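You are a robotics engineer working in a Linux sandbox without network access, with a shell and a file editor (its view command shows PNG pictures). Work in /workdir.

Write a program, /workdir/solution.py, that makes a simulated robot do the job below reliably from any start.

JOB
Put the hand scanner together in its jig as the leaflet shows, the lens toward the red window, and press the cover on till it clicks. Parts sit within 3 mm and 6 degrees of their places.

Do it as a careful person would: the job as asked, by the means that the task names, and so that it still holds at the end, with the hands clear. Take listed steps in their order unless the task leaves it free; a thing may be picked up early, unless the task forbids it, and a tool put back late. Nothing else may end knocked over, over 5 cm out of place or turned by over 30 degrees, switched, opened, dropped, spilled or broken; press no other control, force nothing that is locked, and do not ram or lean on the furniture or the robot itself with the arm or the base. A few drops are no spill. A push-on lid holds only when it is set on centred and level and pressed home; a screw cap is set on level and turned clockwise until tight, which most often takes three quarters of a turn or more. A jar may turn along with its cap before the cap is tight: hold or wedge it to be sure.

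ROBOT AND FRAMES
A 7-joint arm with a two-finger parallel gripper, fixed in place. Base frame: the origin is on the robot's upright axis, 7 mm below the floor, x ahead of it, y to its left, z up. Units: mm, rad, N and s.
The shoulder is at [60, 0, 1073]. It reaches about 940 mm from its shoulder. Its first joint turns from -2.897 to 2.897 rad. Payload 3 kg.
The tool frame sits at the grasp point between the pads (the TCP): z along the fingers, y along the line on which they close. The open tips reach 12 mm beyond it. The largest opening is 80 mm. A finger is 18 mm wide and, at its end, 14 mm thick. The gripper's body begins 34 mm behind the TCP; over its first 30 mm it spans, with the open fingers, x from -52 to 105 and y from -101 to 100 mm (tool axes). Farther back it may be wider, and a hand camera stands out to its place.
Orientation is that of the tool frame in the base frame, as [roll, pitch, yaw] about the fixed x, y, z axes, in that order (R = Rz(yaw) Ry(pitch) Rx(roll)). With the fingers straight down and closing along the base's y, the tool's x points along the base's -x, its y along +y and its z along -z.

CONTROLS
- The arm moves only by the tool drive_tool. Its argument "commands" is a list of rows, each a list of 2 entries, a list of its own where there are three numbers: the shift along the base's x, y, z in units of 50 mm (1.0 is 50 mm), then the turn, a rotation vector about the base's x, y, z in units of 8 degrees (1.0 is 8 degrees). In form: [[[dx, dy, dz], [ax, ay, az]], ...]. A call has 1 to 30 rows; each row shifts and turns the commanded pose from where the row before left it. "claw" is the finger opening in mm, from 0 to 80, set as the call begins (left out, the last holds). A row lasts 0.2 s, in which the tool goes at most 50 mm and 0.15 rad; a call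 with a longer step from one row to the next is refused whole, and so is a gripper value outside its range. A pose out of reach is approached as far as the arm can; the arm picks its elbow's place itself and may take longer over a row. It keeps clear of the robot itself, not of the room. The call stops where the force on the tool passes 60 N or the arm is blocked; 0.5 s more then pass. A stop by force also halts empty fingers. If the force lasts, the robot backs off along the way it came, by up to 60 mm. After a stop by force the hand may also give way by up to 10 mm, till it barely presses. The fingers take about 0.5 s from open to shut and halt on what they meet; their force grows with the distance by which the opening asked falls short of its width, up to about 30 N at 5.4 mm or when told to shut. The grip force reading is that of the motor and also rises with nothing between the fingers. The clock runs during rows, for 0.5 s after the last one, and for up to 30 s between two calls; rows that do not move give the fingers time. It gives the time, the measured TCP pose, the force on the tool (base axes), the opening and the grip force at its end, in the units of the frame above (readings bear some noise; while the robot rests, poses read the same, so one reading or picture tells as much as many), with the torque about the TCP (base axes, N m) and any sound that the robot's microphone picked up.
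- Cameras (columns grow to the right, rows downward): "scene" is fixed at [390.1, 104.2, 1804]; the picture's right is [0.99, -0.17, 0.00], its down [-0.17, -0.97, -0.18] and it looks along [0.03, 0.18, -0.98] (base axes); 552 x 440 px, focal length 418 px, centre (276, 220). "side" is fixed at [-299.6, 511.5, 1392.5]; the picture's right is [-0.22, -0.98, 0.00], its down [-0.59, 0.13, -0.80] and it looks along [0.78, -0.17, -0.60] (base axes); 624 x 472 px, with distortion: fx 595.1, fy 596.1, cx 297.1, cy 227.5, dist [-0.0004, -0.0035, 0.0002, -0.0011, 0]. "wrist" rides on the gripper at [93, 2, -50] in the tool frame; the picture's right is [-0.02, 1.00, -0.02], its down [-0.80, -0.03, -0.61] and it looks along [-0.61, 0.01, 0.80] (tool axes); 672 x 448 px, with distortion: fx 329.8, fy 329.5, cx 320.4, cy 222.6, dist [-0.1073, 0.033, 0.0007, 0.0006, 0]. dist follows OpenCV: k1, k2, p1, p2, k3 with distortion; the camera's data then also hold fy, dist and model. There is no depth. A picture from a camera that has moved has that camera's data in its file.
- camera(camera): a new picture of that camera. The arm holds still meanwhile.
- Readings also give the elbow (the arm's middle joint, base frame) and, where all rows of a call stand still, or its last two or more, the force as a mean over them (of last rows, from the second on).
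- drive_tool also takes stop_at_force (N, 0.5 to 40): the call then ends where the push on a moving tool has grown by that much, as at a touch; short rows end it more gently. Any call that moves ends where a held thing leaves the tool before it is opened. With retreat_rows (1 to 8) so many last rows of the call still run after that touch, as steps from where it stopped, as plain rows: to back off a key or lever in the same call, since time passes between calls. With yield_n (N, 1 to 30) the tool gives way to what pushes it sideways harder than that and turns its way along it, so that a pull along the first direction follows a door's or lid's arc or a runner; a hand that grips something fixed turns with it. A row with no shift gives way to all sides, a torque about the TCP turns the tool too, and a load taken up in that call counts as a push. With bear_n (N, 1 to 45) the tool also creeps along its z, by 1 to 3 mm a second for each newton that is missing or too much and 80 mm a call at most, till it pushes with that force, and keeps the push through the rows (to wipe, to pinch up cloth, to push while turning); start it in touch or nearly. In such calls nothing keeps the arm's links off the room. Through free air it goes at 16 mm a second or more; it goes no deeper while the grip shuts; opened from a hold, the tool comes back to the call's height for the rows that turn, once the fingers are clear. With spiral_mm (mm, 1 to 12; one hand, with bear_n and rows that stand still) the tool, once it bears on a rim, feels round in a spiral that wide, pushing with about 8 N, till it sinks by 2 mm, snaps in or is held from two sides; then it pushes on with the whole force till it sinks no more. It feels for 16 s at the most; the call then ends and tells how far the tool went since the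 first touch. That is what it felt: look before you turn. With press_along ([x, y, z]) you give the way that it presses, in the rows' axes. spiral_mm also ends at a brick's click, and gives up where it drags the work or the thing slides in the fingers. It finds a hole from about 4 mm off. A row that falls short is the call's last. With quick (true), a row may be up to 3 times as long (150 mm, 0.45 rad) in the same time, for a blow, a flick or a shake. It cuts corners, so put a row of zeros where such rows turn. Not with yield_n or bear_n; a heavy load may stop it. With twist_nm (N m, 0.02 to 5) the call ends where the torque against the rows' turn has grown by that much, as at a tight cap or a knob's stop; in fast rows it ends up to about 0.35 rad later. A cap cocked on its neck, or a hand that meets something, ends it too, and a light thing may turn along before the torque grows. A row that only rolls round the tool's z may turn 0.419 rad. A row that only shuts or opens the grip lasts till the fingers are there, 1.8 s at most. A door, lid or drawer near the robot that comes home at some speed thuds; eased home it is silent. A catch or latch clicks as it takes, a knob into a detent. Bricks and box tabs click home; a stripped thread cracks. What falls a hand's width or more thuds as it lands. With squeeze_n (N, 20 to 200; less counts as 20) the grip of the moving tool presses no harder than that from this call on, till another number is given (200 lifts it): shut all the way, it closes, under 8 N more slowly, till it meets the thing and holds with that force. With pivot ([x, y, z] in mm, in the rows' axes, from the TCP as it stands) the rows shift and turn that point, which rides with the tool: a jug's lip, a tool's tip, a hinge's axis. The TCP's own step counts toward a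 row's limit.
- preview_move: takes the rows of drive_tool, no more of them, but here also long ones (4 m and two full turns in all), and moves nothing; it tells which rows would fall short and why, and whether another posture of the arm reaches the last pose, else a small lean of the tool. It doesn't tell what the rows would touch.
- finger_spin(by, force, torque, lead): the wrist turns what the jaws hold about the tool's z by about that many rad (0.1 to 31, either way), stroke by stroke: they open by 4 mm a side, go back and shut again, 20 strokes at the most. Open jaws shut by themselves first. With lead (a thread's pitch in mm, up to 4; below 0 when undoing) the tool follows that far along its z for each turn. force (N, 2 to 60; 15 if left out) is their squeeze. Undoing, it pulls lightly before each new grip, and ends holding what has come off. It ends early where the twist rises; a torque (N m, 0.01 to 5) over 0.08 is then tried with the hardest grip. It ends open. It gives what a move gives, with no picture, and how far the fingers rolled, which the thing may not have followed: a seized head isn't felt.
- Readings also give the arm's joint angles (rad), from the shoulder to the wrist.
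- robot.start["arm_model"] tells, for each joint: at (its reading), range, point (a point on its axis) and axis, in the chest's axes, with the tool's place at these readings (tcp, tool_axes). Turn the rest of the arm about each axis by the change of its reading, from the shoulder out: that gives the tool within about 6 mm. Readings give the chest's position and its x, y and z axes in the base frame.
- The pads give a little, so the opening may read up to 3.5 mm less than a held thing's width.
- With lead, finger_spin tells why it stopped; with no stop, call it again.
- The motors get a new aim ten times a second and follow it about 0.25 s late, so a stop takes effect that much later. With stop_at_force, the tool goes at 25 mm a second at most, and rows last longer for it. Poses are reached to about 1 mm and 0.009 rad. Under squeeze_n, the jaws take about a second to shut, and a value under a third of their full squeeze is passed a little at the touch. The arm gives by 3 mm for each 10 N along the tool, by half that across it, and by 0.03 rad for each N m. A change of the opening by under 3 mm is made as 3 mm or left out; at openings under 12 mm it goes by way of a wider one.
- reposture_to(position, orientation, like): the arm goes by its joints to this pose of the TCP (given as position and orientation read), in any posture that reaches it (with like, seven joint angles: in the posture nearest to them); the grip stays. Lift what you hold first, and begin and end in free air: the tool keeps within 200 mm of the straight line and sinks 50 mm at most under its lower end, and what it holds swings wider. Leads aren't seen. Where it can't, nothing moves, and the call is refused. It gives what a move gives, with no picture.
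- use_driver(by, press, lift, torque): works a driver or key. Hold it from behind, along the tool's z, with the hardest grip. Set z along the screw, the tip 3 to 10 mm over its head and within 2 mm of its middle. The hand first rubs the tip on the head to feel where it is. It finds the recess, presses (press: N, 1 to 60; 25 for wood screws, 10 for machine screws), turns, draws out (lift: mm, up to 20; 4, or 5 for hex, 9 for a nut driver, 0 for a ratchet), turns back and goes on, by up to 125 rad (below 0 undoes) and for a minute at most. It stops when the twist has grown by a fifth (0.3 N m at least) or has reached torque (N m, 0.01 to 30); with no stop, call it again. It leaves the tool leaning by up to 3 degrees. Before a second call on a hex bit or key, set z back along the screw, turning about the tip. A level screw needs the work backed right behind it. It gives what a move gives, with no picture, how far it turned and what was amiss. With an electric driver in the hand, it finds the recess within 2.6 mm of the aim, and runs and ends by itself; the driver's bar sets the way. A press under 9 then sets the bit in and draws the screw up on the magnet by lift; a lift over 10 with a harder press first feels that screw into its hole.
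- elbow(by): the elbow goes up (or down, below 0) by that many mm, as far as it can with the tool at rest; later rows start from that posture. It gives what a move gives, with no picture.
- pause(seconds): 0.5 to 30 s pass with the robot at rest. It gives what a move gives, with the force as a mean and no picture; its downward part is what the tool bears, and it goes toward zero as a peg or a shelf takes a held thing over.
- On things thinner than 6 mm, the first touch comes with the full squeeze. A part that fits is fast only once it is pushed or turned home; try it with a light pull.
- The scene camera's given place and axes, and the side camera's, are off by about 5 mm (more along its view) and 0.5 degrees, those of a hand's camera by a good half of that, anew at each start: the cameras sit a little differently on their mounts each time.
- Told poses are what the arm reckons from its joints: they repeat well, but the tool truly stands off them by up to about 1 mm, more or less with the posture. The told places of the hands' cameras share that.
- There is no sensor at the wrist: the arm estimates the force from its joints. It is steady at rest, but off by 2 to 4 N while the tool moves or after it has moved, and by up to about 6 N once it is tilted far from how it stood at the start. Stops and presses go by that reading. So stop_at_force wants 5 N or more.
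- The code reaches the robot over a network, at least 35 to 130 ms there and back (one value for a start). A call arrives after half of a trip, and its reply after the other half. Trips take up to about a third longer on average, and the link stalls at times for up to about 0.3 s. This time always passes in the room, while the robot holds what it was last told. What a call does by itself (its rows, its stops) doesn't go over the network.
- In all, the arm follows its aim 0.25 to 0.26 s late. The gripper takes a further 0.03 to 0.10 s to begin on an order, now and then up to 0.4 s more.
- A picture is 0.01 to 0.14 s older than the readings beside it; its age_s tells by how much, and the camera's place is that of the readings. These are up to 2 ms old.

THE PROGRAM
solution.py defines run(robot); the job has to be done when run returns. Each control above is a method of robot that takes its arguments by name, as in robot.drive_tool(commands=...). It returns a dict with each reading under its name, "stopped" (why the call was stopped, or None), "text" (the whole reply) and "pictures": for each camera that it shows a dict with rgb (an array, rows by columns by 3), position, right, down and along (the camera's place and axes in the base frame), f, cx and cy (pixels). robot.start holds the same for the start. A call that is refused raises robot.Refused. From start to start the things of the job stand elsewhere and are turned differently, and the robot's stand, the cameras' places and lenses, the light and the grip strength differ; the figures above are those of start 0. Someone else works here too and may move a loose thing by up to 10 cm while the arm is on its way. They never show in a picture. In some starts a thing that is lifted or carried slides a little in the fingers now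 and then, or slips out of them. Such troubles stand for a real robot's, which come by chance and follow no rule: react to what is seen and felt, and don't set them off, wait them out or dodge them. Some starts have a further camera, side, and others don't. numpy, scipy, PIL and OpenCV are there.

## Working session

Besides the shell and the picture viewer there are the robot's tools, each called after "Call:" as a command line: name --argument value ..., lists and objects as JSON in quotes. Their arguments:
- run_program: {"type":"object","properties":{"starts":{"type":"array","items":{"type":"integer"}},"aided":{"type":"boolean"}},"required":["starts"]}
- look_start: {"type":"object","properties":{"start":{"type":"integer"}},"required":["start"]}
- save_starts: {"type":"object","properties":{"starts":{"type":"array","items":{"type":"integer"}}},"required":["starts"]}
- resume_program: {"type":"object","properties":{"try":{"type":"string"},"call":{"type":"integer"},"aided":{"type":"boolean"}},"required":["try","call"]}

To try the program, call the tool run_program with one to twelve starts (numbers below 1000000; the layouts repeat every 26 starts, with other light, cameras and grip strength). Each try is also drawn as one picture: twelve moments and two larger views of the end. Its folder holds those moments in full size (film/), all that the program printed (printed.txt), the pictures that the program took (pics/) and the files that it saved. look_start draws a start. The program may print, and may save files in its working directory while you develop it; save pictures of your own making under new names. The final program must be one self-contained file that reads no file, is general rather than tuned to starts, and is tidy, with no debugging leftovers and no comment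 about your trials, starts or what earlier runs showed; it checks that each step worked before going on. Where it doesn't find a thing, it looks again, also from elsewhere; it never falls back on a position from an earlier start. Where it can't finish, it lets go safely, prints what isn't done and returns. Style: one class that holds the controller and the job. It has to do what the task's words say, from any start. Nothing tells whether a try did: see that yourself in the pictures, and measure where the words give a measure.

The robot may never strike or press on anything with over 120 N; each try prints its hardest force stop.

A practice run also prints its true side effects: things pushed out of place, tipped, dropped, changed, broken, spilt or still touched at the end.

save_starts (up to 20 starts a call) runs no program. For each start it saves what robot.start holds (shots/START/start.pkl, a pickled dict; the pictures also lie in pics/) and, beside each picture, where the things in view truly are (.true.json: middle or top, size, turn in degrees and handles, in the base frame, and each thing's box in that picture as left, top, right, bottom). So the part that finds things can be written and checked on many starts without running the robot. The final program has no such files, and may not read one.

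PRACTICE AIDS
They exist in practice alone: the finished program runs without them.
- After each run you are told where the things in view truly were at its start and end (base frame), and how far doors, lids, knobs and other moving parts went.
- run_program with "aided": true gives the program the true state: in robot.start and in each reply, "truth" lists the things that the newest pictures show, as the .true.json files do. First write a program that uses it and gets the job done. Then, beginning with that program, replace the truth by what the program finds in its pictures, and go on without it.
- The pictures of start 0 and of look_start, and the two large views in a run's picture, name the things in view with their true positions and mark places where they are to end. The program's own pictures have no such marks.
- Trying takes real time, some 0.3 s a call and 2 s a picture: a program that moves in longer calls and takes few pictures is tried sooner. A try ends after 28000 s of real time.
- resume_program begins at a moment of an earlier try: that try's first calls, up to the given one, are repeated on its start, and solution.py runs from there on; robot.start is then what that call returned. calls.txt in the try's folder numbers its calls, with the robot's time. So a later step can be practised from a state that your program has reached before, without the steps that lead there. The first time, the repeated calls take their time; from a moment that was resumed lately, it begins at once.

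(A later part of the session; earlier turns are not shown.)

```bash
cd /workdir; wc -l src/*.py dev/tail.py; cat runs/012_start0/say.txt | tail -120
```

```text
  215 src/a_geom.py
  115 src/b_draw.py
  190 src/c_edges.py
   78 src/d_find.py
  230 src/e_parts.py
  531 src/f_job.py
   40 dev/tail.py
 1399 total
83 lowered [-0.3 0.1 -0.7] True [0.8 -0.1 0.2]
85 aside module 17.06 [-166.2 -57.1 -0.0] 35.87 29.78
87 refit module 0.78 [0.7 0.3 -0.1] 89.79
89 refit module 0.74 [0.3 0.0 -0.2] 90.08
92 refit module 0.76 [-0.3 -0.2 0.2] 89.79
93 grip 35.40 35.87 30.20 [1.4 -1.0 0.2]
96 held module 0.88 [0.8 -0.8 0.2] [-0.0 1.1 -0.2]
98 held module 0.78 [-0.9 0.2 -0.1] [-0.1 -1.0 -0.2]
99 aimed [0.2 -0.6 2.3] [0.2 -0.0 0.2]
100 lowered [0.5 -0.3 -0.2] True [-0.6 0.2 1.0]
102 PLAN module 2.18 35.87 53.87 0 [2.4 -2.6 31.1] 0.00 89.97
104 refit module 0.85 [-0.1 0.3 -0.0] 0.07
106 refit module 0.78 [0.2 -0.6 1.1] 0.15
109 refit module 0.74 [-0.1 0.7 -1.0] 0.18
110 grip 35.50 35.87 30.50 [0.8 0.1 0.3]
113 held module 0.87 [0.2 0.5 -0.1] [-0.1 -0.4 -0.2]
115 held module 0.85 [0.6 0.0 3.9] [-0.2 1.1 0.2]
115 refit shell 0.78 [0.1 0.3 0.1] 0.22
117 held module 0.84 [-0.3 -0.1 0.2] [0.1 -0.0 -0.2]
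117 refit shell 0.70 [0.1 -0.0 -0.1] 0.20
118 aimed [-0.0 -0.6 13.6] [-0.0 -0.1 0.1]
119 lowered [0.1 0.1 -0.3] True [0.5 0.2 0.4]
120 held module 0.82 [0.5 0.2 -0.1] [-0.3 0.4 -0.1]
126 refit module 0.81 [0.7 1.0 -0.0] 0.19
126 sits module [[-0.5 0.4 -0.2]] True
126 PLAN window 5.78 2.59 20.59 8.42 [0.0 0.0 40.1] 0.00 90.01
128 refit window 0.92 [0.0 0.2 0.2] 0.21
130 refit window 0.89 [-0.1 -0.2 0.0] 0.33
132 refit window 0.88 [-0.1 -0.2 0.0] 0.70
135 refit window 0.79 [0.2 0.2 -0.1] 0.30
136 grip 2.00 2.59 29.70 [0.3 -0.6 1.3]
139 held window 0.78 [-0.0 -0.5 -6.4] [0.8 0.0 1.4]
141 held window 0.87 [0.0 -0.1 5.7] [-0.1 0.0 0.4]
141 refit shell 0.77 [-0.5 0.5 0.1] 0.26
143 held window 0.84 [0.0 0.2 0.1] [-0.1 0.0 -0.5]
143 refit shell 0.64 [0.1 0.1 -0.2] 0.27
145 aimed [0.0 0.6 5.0] [0.1 -0.3 -0.1]
146 lowered [-0.2 0.3 -0.6] False [0.8 0.4 0.1]
147 held window 0.80 [0.0 -0.1 -0.1] [-0.2 -0.0 0.5]
153 refit window 0.88 [-1.0 -0.4 0.9] 0.44
153 sits window [[-0.6 -0.6 0.4]] True
153 PLAN board 5.15 12.59 30.59 0 [0.0 -1.9 16.7] 0.00 89.93
155 refit board 0.85 [0.0 0.1 0.0] 0.47
157 refit board 0.87 [0.0 0.0 0.3] 0.42
160 refit board 0.72 [-0.2 -0.1 -0.3] 0.42
161 grip 11.60 12.59 30.20 [0.9 -0.3 0.2]
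164 held board 0.65 [0.0 -0.9 -0.3] [0.0 -0.3 -0.1]
166 held board 0.72 [0.0 0.0 0.0] [-0.3 0.6 0.0]
166 refit shell 0.76 [0.2 0.1 -0.1] 0.16
168 held board 0.66 [0.1 0.0 0.0] [-0.4 0.7 0.1]
168 refit shell 0.68 [-0.0 0.1 -0.1] 0.16
170 aimed [-0.4 0.2 9.9] [-0.2 0.0 -0.1]
171 lowered [-0.4 0.4 0.2] True [0.6 -0.1 0.3]
172 held board 0.77 [-0.1 -0.0 -0.2] [0.2 -1.9 -0.5]
178 refit board 0.86 [-0.1 -0.1 -0.3] 0.67
178 sits board [[-0.5 0.4 0.1]] True
178 PLAN battery 2.02 17.50 35.50 0 [0.0 4.3 34.1] 0.00 76.22
180 refit battery 0.87 [0.4 0.4 -0.1] 0.30
182 refit battery 0.84 [-0.3 0.2 -0.2] 0.23
185 refit battery 0.84 [-0.4 0.3 -0.1] 0.60
186 grip 17.20 17.50 29.80 [0.3 -0.8 -0.2]
189 held battery 0.86 [0.1 -0.7 -0.1] [0.3 -0.5 0.2]
191 held battery 0.85 [0.7 0.2 -0.6] [-0.1 1.0 -0.0]
191 refit shell 0.81 [-0.1 0.0 0.3] 0.16
193 held battery 0.90 [0.1 -0.1 -0.2] [0.2 -0.6 -0.1]
193 refit shell 0.72 [-0.1 -0.0 0.0] 0.16
195 aimed [-0.5 0.3 13.0] [0.2 -0.2 -0.2]
196 rubs [-0.1 -0.5 4.1] [0.7 -1.4 -0.6]
197 lowered [0.1 0.2 0.5] False [-0.9 -2.8 7.6]
198 held battery 0.87 [0.1 0.1 -0.1] [-0.1 0.3 -0.1]
204 refit battery 0.85 [0.1 0.1 0.2] 0.28
204 sits battery [[-0.2 0.2 0.7]] True
204 PLAN trigger 2.93 19.49 37.49 0 [14.7 -5.9 27.1] 0.00 0.02
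206 refit trigger 0.87 [-0.1 -0.3 0.0] 0.42
208 refit trigger 0.86 [-0.1 0.2 -0.1] 0.23
211 refit trigger 0.81 [0.1 -0.2 0.2] 0.11
212 grip 19.40 19.49 29.70 [0.2 -0.1 1.0]
215 held trigger 0.77 [0.1 0.1 0.0] [-0.1 -0.0 -0.4]
218 held trigger 0.75 [-0.1 0.1 0.0] [0.4 0.7 -0.4]
218 refit shell 0.80 [-0.2 0.1 -0.3] 0.07
220 held trigger 0.79 [-0.1 0.0 0.0] [-0.1 -0.2 0.1]
220 refit shell 0.68 [0.1 0.0 -0.0] 0.05
223 aimed [-0.1 -0.2 14.4] [0.2 -0.3 0.2]
224 lowered [-0.8 -0.2 0.9] True [0.7 -0.5 -0.5]
225 held trigger 0.79 [-0.0 0.0 0.1] [0.1 0.1 0.3]
231 refit trigger 0.74 [0.6 -0.2 -0.6] 2.62
231 sits trigger [[-0.1 -0.0 0.2]] True
231 PLAN cover 1.88 39.66 57.66 0 [-26.6 -13.9 15.8] 0.00 76.01
233 refit cover 0.82 [-0.1 -0.2 0.2] 0.11
235 refit cover 0.80 [-0.3 -0.0 0.3] 0.25
238 refit cover 0.81 [0.1 0.1 -0.1] 0.23
239 grip 39.60 39.66 29.50 [0.0 -0.4 -0.1]
242 held cover 0.82 [-0.3 -1.7 -0.2] [-0.2 -0.2 -0.3]
244 held cover 0.83 [0.0 0.0 -0.0] [-0.0 -0.0 -0.0]
244 refit shell 0.65 [-0.2 0.2 0.0] 0.12
246 held cover 0.82 [0.0 -0.0 0.0] [0.0 -0.0 0.0]
246 refit shell 0.58 [0.0 0.0 0.0] 0.13
247 aimed [0.0 0.7 9.3] [-0.2 0.1 0.4]
248 rubs [-0.1 0.2 1.7] [1.4 -0.7 0.0]
249 lowered [0.1 0.7 0.6] False [-3.1 -4.4 11.5]
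250 held cover 0.81 [-0.0 -0.0 -0.0] [0.0 -0.1 0.0]
256 refit cover 0.78 [0.0 -0.1 0.3] 0.14
256 sits cover [[0.3 0.1 1.8]] True
258   !! heard: snap
259 press 64.54 [0.8 0.3 2.8]
260 press 64.44 [-0.7 -1.0 6.8]
261 press 64.44 [-2.0 -2.2 10.8]
262 press 64.14 [-3.6 -3.5 14.9]
263 press 64.14 [-5.0 -4.8 18.9]
264 press 64.14 [-6.3 -5.8 22.9]
265 press 64.04 [-6.7 -5.0 26.3]
266 press 64.04 [-9.4 -8.2 31.0]
267 press 63.94 [-9.7 -7.5 34.4]
268 press 63.94 [-12.1 -10.7 39.2]
269 press 63.94 [-13.6 -12.1 43.2]
270 press 63.84 [-14.9 -13.4 47.3]
271 press 63.84 [-16.4 -14.6 51.4]
276 refit cover 0.76 [-0.3 -1.3 -1.1] 0.19
276 sits cover [[1.0 -1.1 0.7]] True
276 cpu 61.06
```

```bash
cd /workdir; cat src/f_job.py
```

```text
# ----------------------------------------------------------------------------------- the job

class Assembler:
    """Drives the arm and does the job. A step that did not work raises RuntimeError."""

    def __init__(self, robot):
        start = robot.start
        self.robot, self.arm, self.chest = robot, start['arm_model'], twist(start['chest position'])
        self.shoulder = carry(self.chest, self.arm['point'][0])
        self.errors = np.zeros(13)
        self.note(start)
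        self.aim = self.told
        self.bracket = inverse(self.told) @ make_view(start['pictures']['wrist']).told
        self.jig = self.size = self.bench = self.white = self.held = None
        self.shapes, self.grips, self.fixtures, self.poses = {}, {}, {}, {}
        self.failed = []
        self.clicked = False

    # ------------------------------------------------------------------------------- moving

    def note(self, reply):
        self.reply = reply
        self.axes = joint_axes(self.arm, self.chest, reply['joint angles'])
        self.told = twist(reply['position'], Rotation.from_euler('xyz', reply['orientation']).as_rotvec())

    @property
    def tool(self):
        return arm_error(self.axes, self.errors) @ self.told

    def posture(self, tool):
        """A tool pose as position, lean and heading, the heading counted as the last joint can turn."""
        lean = unit(np.cross((0, 0, -1), tool[:3, 2])) * tilt_of(tool @ DOWN)
        easy = math.atan2(*(tool[:3, 3] - self.shoulder)[1::-1]) - np.mean(self.arm['range'][6])
        return np.r_[tool[:3, 3], lean[:2], easy + wrap(yaw_of(twist(turn=-lean) @ tool @ DOWN) - easy)]

    @staticmethod
    def steps(postures, stride):
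        """Tool poses from the first posture through the others, a row apart."""
        poses = []
        for a, b in zip(postures, postures[1:]):
            count = math.ceil(max(np.linalg.norm((b - a)[:3]), 320 * np.linalg.norm((b - a)[3:])) / stride)
            poses += [twist(p[:3], (*p[3:5], 0)) @ planar(yaw=p[5]) @ DOWN for p in np.linspace(a, b, count + 1)[1:]]
        return poses

    def follow(self, aims, settle=0, **options):
        """Commands these told poses row by row. Gives why the arm stopped early, if it did."""
        aims = [self.aim, *aims]
        aims += aims[-1:] * max(settle, len(aims) < 2)
        for first in range(0, len(aims) - 1, 30):
            part = aims[first:first + 31]
            rows = [[((b - a)[:3, 3] / 50).tolist(), (turn_between(a, b) / math.radians(8)).tolist()]
                    for a, b in zip(part, part[1:])]
            self.note(self.robot.drive_tool(commands=rows, **options))
            self.aim = part[-1]
            if self.reply['stopped']:
                way = unit((part[-1] - part[0])[:3, 3])
                self.aim = nudged(part[0], way * (way @ (self.told - part[0])[:3, 3]))
            distance, angle = gap(self.aim, self.told)
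            if (distance > 3 or angle > 0.02) and np.linalg.norm(self.reply['contact_force']) < 6:
                self.aim = self.told
            if self.reply['stopped']:
                break
        return self.reply['stopped']

    def shift(self, by, stride=30, **options):
        return self.follow(self.steps([self.posture(self.aim), self.posture(nudged(self.aim, by))], stride), **options)

    def move(self, goal, stride=30, **options):
        told = self.told @ inverse(self.tool) @ goal
        return self.follow(self.steps([self.posture(self.aim), self.posture(told)], stride), **options)

    def set_claw(self, opening):
        self.follow([], 3, claw=float(np.clip(opening, 0, 80)))

    def strain(self, tool):
        """What it costs the arm to hold this pose; infinite beyond its reach."""
        x, z = tool[:3, 0], tool[:3, 2]
        wrist = tool[:3, 3] - 207 * z - self.shoulder
        outward = unit(wrist - (wrist @ z) * z)
        stretch = np.linalg.norm(wrist - 88 * outward)
        low, high = self.arm['range'][6]
        spare = (high - low) / 2 - abs(wrap(math.atan2(outward @ tool[:3, 1], -outward @ x) - (low + high) / 2))
        if not 230 < stretch < 709 or spare < 0.08:
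            return math.inf
        return max(0, stretch - 690) / 10 + 4 * max(0, 0.3 - spare)

    def things(self, *left_out):
        """The shapes and poses of all that is known to stand about."""
        known = {**self.fixtures, **{name: (self.shapes[name], pose) for name, pose in self.poses.items()}}
        return [thing for name, thing in known.items() if name not in left_out]

    @staticmethod
    def fingers(tool, opening, shape=FINGER):
        return [(shape, tool @ planar(yaw=side) @ planar(y=opening / 2)) for side in (0, PI)]

    def room_at(self, tool, opening):
        """The least distance of the hand and its load from anything else."""
        moving, things = [(HAND, tool), *self.fingers(tool, opening)], self.things('left', 'right')
        if self.held:
            moving.append((self.shapes[self.held.name], tool @ self.held.pose))
        return min((clearance(a, b) for a in moving for b in things), default=15)

    def travel(self, goal, **options):
        """Goes to a pose in free air by the plainest way that keeps clear of everything."""
        start, end = self.posture(self.tool), self.posture(goal)
        opening = max(self.reply['grip_width'], options.get('claw', 0))
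        needed = min(11, self.room_at(self.tool, opening), self.room_at(goal, opening)) - 1
        best = (-math.inf, [start, end])
        for lift, front in ((None, math.inf), *itertools.product((0, 30, 80), (math.inf, -20, -90))):
            route = [start, start.copy(), end.copy(), end]
            for point in route[1:3]:
                point[2] = point[2] if lift is None else max(start[2], end[2]) + lift
                point[:3] -= self.jig[:3, 1] * max(0, carry(inverse(self.jig), point[:3])[1] - front)
            room = needed
            for tool in self.steps(route, 20)[:-1]:
                room = min(room, self.room_at(tool, opening), math.inf if self.strain(tool) < math.inf else needed - 3)
                if room <= best[0]:
                    break
            best = max(best, (room, route), key=lambda way: way[0])
            if room >= needed:
                break
        back = self.told @ inverse(self.tool)
        stopped = self.follow([back @ tool for tool in self.steps(best[1], 30 if self.held else 40)], 2, **options)
        distance, angle = gap(self.tool, goal)
        if stopped or distance > 8 or angle > 0.06:
            raise RuntimeError(f'the arm did not get where it was sent ({stopped or "out of reach"})')

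    # ------------------------------------------------------------------------------ looking

    def snap(self):
        view = make_view(self.robot.camera(camera='wrist')['pictures']['wrist'])
        self.told = view.told @ inverse(self.bracket)
        view.axes, view.tool = self.axes, self.tool
        view.screens = self.fingers(self.tool, self.reply['grip_width'], FINGER_VEIL)
        return self.develop(view)

    def develop(self, view):
        """Gives a view its true pose, its colours, and the mask of where loose parts may show."""
        view.pose = camera_pose(view, self.errors)
        if self.bench is not None:
            view.tones = cv2.cvtColor(np.float32(view.image / self.white), cv2.COLOR_RGB2HSV)
            rows, columns = (np.arange(1.5, count, 4) for count in view.image.shape[:2])
            spots = on_level(view, lattice(rows, columns)[:, ::-1], self.jig[2, 3] + 12)
            places = carry(inverse(self.jig), spots)[:, :2]
            free = ((places > self.bench[0] - (150, 20)) & (places < self.bench[1] + (150, 40))).all(1)
            for shape, pose in (*view.screens, self.fixtures['leaflet'], self.fixtures['jig']):
                free &= ~hidden_by(shape, pose, view.pose[:3, 3], spots)
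            view.open = cv2.resize(np.uint8(free.reshape(len(rows), -1)), view.image.shape[1::-1]) > 0
        return view

    def look_at(self, point, distance, heading=0.0, tilt=0.65):
        """A picture of a point, looking so far from straight down and turned so far from the jig's y."""
        pitch = math.atan2(-self.bracket[0, 2], self.bracket[2, 2])
        for steeper, turn in itertools.product((0, 0.2, -0.2, 0.4), (0, 0.4, -0.4, 0.8, -0.8)):
            tool = planar(yaw=yaw_of(self.jig) + PI / 2 + heading + turn) @ twist(turn=(0, pitch - tilt - steeper, 0)) @ DOWN
            tool = nudged(tool, point - carry(tool @ self.bracket, (0, 0, distance)))
            if self.strain(tool) < math.inf and self.room_at(tool, 80) > 10:
                self.travel(tool, claw=80)
                break
        return self.snap()

    def find_jig(self):
        """Roughly, in the fixed cameras' pictures or else by looking round with the hand."""
        def glances():
            yield [make_view(picture) for picture in self.robot.start['pictures'].values()]
            first = math.atan2(*(self.tool[:3, 3] - self.shoulder)[1::-1])
            for azimuth in np.clip(first + np.array([0, 0.6, -0.6, 1.2, -1.2, 1.8, -1.8]), -2.7, 2.7):
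                self.move(planar(*self.shoulder, azimuth) @ planar(x=420) @ DOWN, settle=2)
                yield [self.snap()]

        for views in glances():
            guess = max((guess_jig(view, BENCH_HEIGHT) for view in views), key=lambda guess: guess.score)
            if guess.score > 3.8:
                self.jig = guess.pose
                self.move(self.jig @ planar(0, -150, 330, PI / 2) @ DOWN, settle=2)
                guess = guess_jig(self.snap(), BENCH_HEIGHT)
                if guess.score > 3.8:
                    self.jig = guess.pose
                    return
        raise RuntimeError('the jig is nowhere to be seen')

    def survey(self):
        """Measures the jig, the robot's own errors and the surroundings, and looks for the parts."""
        self.find_jig()
        zoom = self.robot.start['pictures']['wrist']['f'] / 335
        wide = [self.look_at(carry(self.jig, (x, 0, 0)), 360 * zoom, tilt=0.7) for x in (-330, -165, 330, 165, 0)]
        close = [self.look_at(carry(self.jig, (0, -10, 8)), distance * zoom, heading, tilt)
                 for heading, tilt, distance in ((0, 0.25, 250), (0, 0.95, 235), (-1.3, 0.65, 220),
                                                 (1.3, 0.65, 220), (2.6, 0.65, 220))]
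        guesses = [guess_jig(view, BENCH_HEIGHT) for view in wide[-1:] + close]
        guesses = [guess for guess in guesses if guess.score > 3.8]
        if len(guesses) < 3:
            raise RuntimeError('the jig does not show in enough pictures')
        self.jig, self.size, self.errors, match = calibrate(wide + close, *rough_calibration(guesses))
        self.say('calibrated', match, self.size, self.errors[:3], self.jig[2, 3])  # DEV
        if match < 0.45:
            raise RuntimeError('the pictures of the jig do not agree')
        self.shapes = make_shapes(self.size)
        self.grips = {name: make_grips(name, self.size) for name in ORDER}
        plate = level(lattice(range(-70, 70, 5), range(-90, 90, 5)), PLATE_TOP)
        self.white = median_colour(wide[-1], carry(self.jig, self.size * plate))
        self.bench = (left, _), (right, back) = find_bench(wide[0], wide[-1], wide[2], self.jig, self.size)
        self.fixtures = {'jig': (self.shapes['jig'], self.jig),
                         'leaflet': find_leaflet(wide[-1], self.jig, self.size, self.bench, self.white),
                         'bench': (box((-900, -500, -60), (900, 500, 0), 200), self.jig),
                         'wall': (box((-900, back, 0), (900, back + 300, 900), 200), self.jig),
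                         'left': (box((-900, -500, 0), (left - 20, back, CLUTTER), 100), self.jig),
                         'right': (box((right + 20, -500, 0), (900, back, CLUTTER), 100), self.jig)}
        tray, match = find_tray(wide, self.shapes['tray'], self.jig, self.bench)
        if match > 0.35:
            self.fixtures['tray'] = (self.shapes['tray'], tray)
        self.take_stock([self.develop(view) for view in wide + close[-3:]])

    def floor(self, point):
        """The height of the bare surface under a point."""
        for name in ('jig', 'tray'):
            if name in self.fixtures:
                shape, pose = self.fixtures[name]
                if (np.abs(carry(inverse(pose), point))[:2] < shape.half[:2]).all():
                    return pose[2, 3] + shape.blocks[0][:, 2].max()
        return self.jig[2, 3]

    def screens(self, name):
        return self.things(name, 'bench', 'wall', 'left', 'right')

    def take_stock(self, views):
        """Looks in these views for every part whose place is not known."""
        for name in ('shell', 'cover', *SMALL):
            if name not in self.poses:
                for match, pose in find_part(views, self.shapes[name], self.floor, self.screens(name))[:1]:
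                    self.say('found', name, match, self.off(name, pose))  # DEV
                    if match > 0.55:
                        self.poses[name] = pose

    def search(self):
        """Looks the bench over more closely, from two sides, till every part is found."""
        for (heading, tilt), y, x in itertools.product(((0, 0.5), (1.4, 0.7)), (150, -50), (-360, -200, 0, 200, 360)):
            if len(self.poses) < len(ORDER):
                self.take_stock([self.look_at(carry(self.jig, (x, y if x else y / 3, 0)), 280, heading, tilt)])

    def refit(self, name, views, slack=LEANING):
        """Follows a part from where it was into the last view and sharpens its pose with all."""
        shape, screens = self.shapes[name], self.screens(name)
        pose = best_nudge(views[-1:], shape, self.poses[name], flat_nudges(3, 3 / shape.radius), screens)
        pose = fit_pose(views, shape, pose, slack if len(views) > 1 else LYING, screens)[0]
        match = fit_pose(views[-1:], shape, pose, LYING, screens, spreads=(0.8,))[1]
        self.say('refit', name, match, (pose - self.poses[name])[:3, 3], math.degrees(tilt_of(pose)))  # DEV
        self.show(views[-1], name, pose)  # DEV
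        if match < 0.45:
            del self.poses[name]
            self.take_stock(views[-1:])
            raise RuntimeError(f'the {name} is not where it was')
        self.poses[name] = pose

    def refit_held(self, view):
        """Measures how the held part lies in the fingers. Gives how far that has changed."""
        name, tool = self.held.name, view.tool
        shape, screens, before = self.shapes[name], self.screens(name), tool @ self.held.pose
        sight = unit(carry(before, shape.middle) - view.pose[:3, 3])
        pad = tool[:3, 1]
        edge_on = name == 'window' and abs(pad @ before[:3, 0]) > 0.7
        ways = np.array([np.r_[pad, 0, 0, 0], np.r_[0, 0, 1, 0, 0, 0], np.r_[np.cross(pad, (before - tool)[:3, 3]), pad]])
        turns = [0] if edge_on else np.linspace(-4, 4, 17) / shape.radius
        pose = best_nudge([view], shape, before, lattice(np.linspace(-2, 2, 9), np.linspace(-7, 7, 29), turns) @ ways, screens)
        if edge_on:
            slack = np.diag(np.square([0.15, 0.15, 2, 0.003, 0.003, 0.003]))
            slack[:3, :3] += 4 * np.outer(pad, pad)
            slack[3:, 3:] += 0.01 ** 2 * (np.eye(3) - np.outer(pad, pad))
        else:
            slack = np.diag(np.square([3, 3, 3, 0.03, 0.03, 0.03]))
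            if gap(pose, before)[0] < 1.5:
                slack[:3, :3] -= (9 - 0.3 ** 2) * np.outer(sight, sight)
        pose, match = fit_pose([view], shape, pose, slack, screens)
        self.say('held', name, match, (inverse(tool) @ pose - self.held.pose)[:3, 3], np.degrees(turn_between(self.held.pose, inverse(tool) @ pose)))  # DEV
        self.show(view, name, pose)  # DEV
        if match < 0.4:
            raise RuntimeError(f'the {name} does not lie in the fingers as it should')
        self.held.pose = inverse(tool) @ pose
        return np.linalg.norm(carry(pose, shape.corners) - carry(before, shape.corners), axis=1).max()

    # ----------------------------------------------------------------------------- planning

    def seats(self, name):
        """The poses in which a part is home: two if it is the same either way round."""
        x, y, z, yaw, _ = SEATS[name]
        seat = (self.jig if name == 'shell' else self.poses['shell']) @ planar(*self.size * np.array([x, y, z]), yaw)
        return [seat, seat @ planar(yaw=PI)] if name in ('window', 'battery') else [seat]

    def seated(self, name):
        if name not in self.poses or 'shell' not in self.poses:
            return False
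        middle = twist(self.shapes[name].middle)
        distance, angle = min((gap(seat @ middle, self.poses[name] @ middle) for seat in self.seats(name)),
                              key=lambda miss: miss[1])
        return distance < 2.5 and angle < math.radians(5 if name in SMALL else 1.5)

    def crowding(self, tool, openings, things):
        """The cost of bringing the hand to a pose among these things, and the best of the openings."""
        room = min(clearance((HAND, tool), thing) for thing in things)
        if room < 1:
            return math.inf, None
        solid = [thing for thing in things if all(thing is not self.fixtures[side] for side in ('left', 'right'))]
        best = (math.inf, None)
        for rank, opening in enumerate(openings):
            least = min(clearance(finger, thing, 3) for finger in self.fingers(tool, opening) for thing in solid)
            if least < 0.6:
                break
            best = min(best, (0.4 * (3 - least) ** 2 + 0.7 * (len(openings) - 1 - rank) ** 2, opening))
        return best[0] + max(0, 10 - room) / 5, best[1]

    def transfers(self, name, start, goal, count=1, bare=False):
        """The best grips for taking a part from one pose to another; with bare, only the bench
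        counts at the goal."""
        def ease(grip):
            take, put = start @ grip.hold, goal @ grip.hold
            leans = np.array([tilt_of(take @ DOWN), tilt_of(put @ DOWN)])
            if leans.max() > 1.25:
                return math.inf
            failures = sum(distance < 15 and angle < 0.3 for distance, angle in (gap(take, tool) for tool in self.failed))
            return grip.cost + 4 * leans @ leans + 3 * failures + self.strain(take) + (0 if bare else self.strain(put))

        shape, things, plans = self.shapes[name], self.things(name), []
        for cost, grip in sorted(((ease(grip), grip) for grip in self.grips[name]), key=lambda pair: pair[0]):
            if cost >= (plans[count - 1].cost if len(plans) >= count else math.inf):
                break
            if min(clearance(finger, (shape, UPRIGHT)) for finger in self.fingers(grip.hold, grip.width + 4)) < 0.6:
                continue
            taking, opening = self.crowding(start @ grip.hold, np.minimum(grip.width + np.array([6, 11, 18]), 80), things)
            for drop in np.arange(self.size * SEATS[name][4] - 1.5, 0, -1) if name == 'window' and taking < math.inf else [0]:
                putting = self.crowding(raised(goal, drop) @ grip.hold, [max(grip.width + 5, 12)],
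                                        [self.fixtures['bench']] if bare else things)[0]
                if taking + putting < math.inf:
                    plans.append(Record(cost=cost + taking + putting + drop / 4, grip=grip, opening=opening, goal=goal, drop=drop))
            plans.sort(key=lambda plan: plan.cost)
        return plans[:count]

    def free_spots(self, name):
        """Level places on the bench or the jig with the most room about them, near ones first."""
        crowd = [(self.shapes['shell'], self.seats('shell')[0]), *self.screens(name)]
        taken = KDTree(np.vstack([carry(pose, shape.points)[::2, :2] for shape, pose in crowd]))
        places = lattice(np.arange(-330, 331, 15), np.arange(self.bench[0, 1] + 55, 60, 15), [0])
        spots = carry(self.jig, places)
        free = np.minimum(taken.query(spots[:, :2])[0], places[:, 1] - self.bench[0, 1])
        score = (np.minimum(free, self.shapes[name].radius + 35) - np.linalg.norm(spots - self.poses[name][:3, 3], axis=1) / 40
                 - np.maximum(np.linalg.norm((spots - self.shoulder)[:, :2], axis=1) - 700, 0))
        chosen = []
        for spot in spots[np.argsort(-score)]:
            if len(chosen) < 8 and all(math.dist(spot, other) > 28 for other in chosen):
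                chosen.append(spot)
        return chosen

    def plan_aside(self, name):
        """A plan for setting a part down in the open, if it can be such that it then can go home."""
        shape, start, things = self.shapes[name], self.poses[name], self.things(name)
        crowd = [(self.shapes['shell'], self.seats('shell')[0]), *self.screens(name)]
        homeward = yaw_of(self.jig) + SEATS[name][3]
        for rest in (UPRIGHT, *ON_SIDE, *ON_END):
            plans = self.transfers(name, start, standing(shape, rest, *self.jig[:3, 3], 0), 25, bare=True)
            for spot in self.free_spots(name) if plans else ():
                found = []
                for turn in np.arange(-6, 6) * PI / 6:
                    goal = standing(shape, rest, *spot[:2], self.floor(spot), homeward + turn)
                    if min(clearance((shape, raised(goal, 3)), thing) for thing in crowd) < 2.5:
                        continue
                    for plan in plans:
                        tool = goal @ plan.grip.hold
                        cost = plan.cost + turn ** 2 + self.strain(tool)
                        if cost < min((other.cost for other in found), default=math.inf):
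                            cost += self.crowding(tool, [min(plan.grip.width + 8, 80)], things)[0]
                            found.append(Record(**{**vars(plan), 'cost': cost, 'goal': goal, 'drop': 0}))
                best = min(found, key=lambda plan: plan.cost, default=None)
                if best and best.cost < math.inf:
                    return best
        raise RuntimeError(f'there is no way to take the {name} as it lies')

    def in_the_way(self, name):
        """The loose parts that lie where this one has to go."""
        return [other for other in self.poses if other != name and not self.seated(other) and any(
            clearance((self.shapes[name], raised(self.seats(name)[0], height)), (self.shapes[other], self.poses[other])) < 4
            for height in (0, 20))]

    # ----------------------------------------------------------------------------- handling

    def pick(self, name, plan):
        """Looks at the part on the way down to it, grips it and lifts it."""
        grip, views = plan.grip, []
        if name == 'window':
            facing = wrap(2 * (yaw_of(inverse(self.jig) @ self.poses[name]) - PI / 2)) / 2
            views.append(self.look_at(self.poses[name][:3, 3], 210, facing / 2, 0.75))
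            self.refit(name, views)
        for height in (110, 50):
            self.travel(raised(self.poses[name] @ grip.hold, height), claw=80)
            views.append(self.snap())
            self.refit(name, views)
        tool = self.poses[name] @ grip.hold
        self.move(raised(tool, 30), claw=float(plan.opening), settle=2)
        if self.move(tool, 5, stop_at_force=6, settle=2):
            self.failed.append(tool)
            raise RuntimeError(f'the hand met something on its way to the {name}')
        self.refit(name, [*views, self.snap()])
        self.set_claw(0)
        self.say('grip', self.reply['grip_width'], grip.width, self.reply['gripper_force'], self.reply['contact_force'])  # DEV
        if not -4.5 < self.reply['grip_width'] - grip.width < 2.5:
            self.failed.append(tool)
            self.set_claw(plan.opening)
            raise RuntimeError(f'the fingers did not close on the {name}')
        self.held = Record(name=name, pose=inverse(self.tool) @ self.poses.pop(name), width=grip.width)
        if self.shift((0, 0, 8), 4) or self.shift((0, 0, 30), 15, settle=2):
            raise RuntimeError(f'the {name} did not come up')
        self.refit_held(self.snap())

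    def let_go(self):
        """Opens just enough and goes straight up."""
        self.set_claw(max(self.held.width + 5, 12))
        self.poses[self.held.name], self.held = self.tool @ self.held.pose, None
        self.shift((0, 0, 25), 8)

    def lower(self, goal, depth):
        """Takes the held part down onto a pose, trimming its course till it is within depth of it.
        Gives how far above that pose it came to rest."""
        tool = goal @ inverse(self.held.pose)
        self.move(raised(tool, depth + 3), 8, settle=2)
        for _ in range(3):
            miss = (tool - self.tool)[:3, 3] + (tool - self.tool)[:3, :3] @ self.held.pose[:3, 3]
            if np.abs(miss[:2]).max() < 0.6:
                break
            self.shift(np.round(miss) * (1, 1, 0), settle=1)
        self.say('aimed', (inverse(goal) @ self.tool @ self.held.pose)[:3, 3], np.degrees(turn_between(goal, self.tool @ self.held.pose)))  # DEV
        self.shift((0, 0, (tool - self.tool)[2, 3] - self.over), 2, stop_at_force=6)
        if self.over and 1.5 < (self.tool - tool)[2, 3] < depth - 3:
            self.say('rubs', (inverse(goal) @ self.tool @ self.held.pose)[:3, 3], self.reply['contact_force'])  # DEV
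            self.shift((0, 0, (tool - self.tool)[2, 3] - self.over), 2, stop_at_force=14)
        self.say('lowered', (inverse(goal) @ self.tool @ self.held.pose)[:3, 3], bool(self.reply['stopped']), self.reply['contact_force'])  # DEV
        return (self.tool @ self.held.pose)[2, 3] - goal[2, 3]

    def set_aside(self, name):
        plan = self.plan_aside(name)
        self.say('aside', name, plan.cost, (inverse(self.jig) @ plan.goal)[:3, 3], plan.grip.width, math.degrees(tilt_of(self.poses[name] @ plan.grip.hold @ DOWN)))  # DEV
        self.pick(name, plan)
        self.travel(raised(plan.goal, 30) @ inverse(self.held.pose))
        self.refit_held(self.snap())
        self.over = 6
        self.lower(plan.goal, 0)
        self.let_go()

    def insert(self, name, plan, way):
        """Takes the held part to its seat, lets it in and looks whether it sits."""
        depth, views = self.size * SEATS[name][4], []
        for height in (depth + 60, depth + 12):
            self.travel(raised(self.seats(name)[way], height) @ inverse(self.held.pose))
            views.append(self.snap())
            self.refit_held(views[-1])
            views[-1].screens.append((self.shapes[name], self.tool @ self.held.pose))
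            if name != 'shell':
                self.refit('shell', views, SITTING)
        self.over = 0 if plan.drop else 5
        for miss in ((0, 0), (0.7, 0), (-0.7, 0), (0, 0.7), (0, -0.7), (1.4, 0), (-1.4, 0)):
            goal = nudged(self.seats(name)[way], self.tool[:3, :2] @ miss + (0, 0, plan.drop))
            if self.lower(goal, depth - plan.drop) < (5 if name == 'cover' else 2):
                break
            self.refit_held(self.snap())
        else:
            raise RuntimeError(f'the {name} does not go in')
        self.refit_held(self.snap())  # DEV
        self.let_go()
        self.poses[name] = raised(self.poses[name], -plan.drop)
        self.inspect(name)

    def inspect(self, name):
        point = carry(self.poses[name], self.shapes[name].middle)
        views = [self.look_at(point, 175 if name in SMALL else 210, heading, 0.6) for heading in (0, 1.3)]
        self.refit(name, views)
        self.say('sits', name, [(inverse(seat) @ self.poses[name])[:3, 3] for seat in self.seats(name)[:1]], self.seated(name))  # DEV

    def advance(self, name):
        """Brings a part one step nearer its seat."""
        if name not in self.poses:
            self.search()
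        if name not in self.poses:
            raise RuntimeError(f'the {name} is nowhere to be seen')
        for other in self.in_the_way(name):
            self.set_aside(other)
        plans = [(plan, way) for way, seat in enumerate(self.seats(name)) for plan in self.transfers(name, self.poses[name], seat)]
        if not plans:
            self.set_aside(name)
            return
        plan, way = min(plans, key=lambda pair: pair[0].cost)
        self.say('PLAN', name, plan.cost, plan.grip.width, plan.opening, plan.drop, plan.grip.hold[:3, 3], math.degrees(tilt_of(plan.grip.hold @ DOWN)), math.degrees(yaw_of(inverse(self.jig) @ plan.goal @ plan.grip.hold @ DOWN)))  # DEV
        self.pick(name, plan)
        self.insert(name, plan, way)

    def press_cover(self):
        top = self.poses['cover'] @ planar(*self.size * np.array([-15, 25, 24.8]), PI / 2)
        tool = planar(*top[:3, 3], yaw_of(top)) @ planar(z=TIP) @ DOWN
        self.travel(raised(tool, 25), claw=0)
        self.shift((0, 0, -35), 4, stop_at_force=6)
        for _ in range(14):
            self.shift((0, 0, -2), 1, settle=2)
            self.say('press', self.tool[2, 3] - self.jig[2, 3], self.reply['contact_force'])  # DEV
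            if self.reply['contact_force'][2] > 48:
                break
        self.shift((0, 0, 45))
        self.inspect('cover')

    def recover(self):
        if self.held and self.reply['grip_width'] > self.held.width - 4.5 and self.reply['grip_width'] > 0.3:
            raise ValueError('still holding')
        self.held = None
        self.shift((0, 0, max(0, self.jig[2, 3] + 110 - self.tool[2, 3])), 15)

    def work(self):
        self.survey()
        self.search()
        for name in ORDER:
            for _ in range(4):
                try:
                    self.advance(name)
                except RuntimeError as trouble:
                    self.say('TROUBLE', trouble)  # DEV
                    self.recover()
                if self.seated(name) or name == 'cover' and gap(self.poses[name], self.seats(name)[0])[0] < 8:
                    break
            else:
                raise RuntimeError('stuck')
        self.press_cover()


def run(robot):
    Assembler(robot).work()
```

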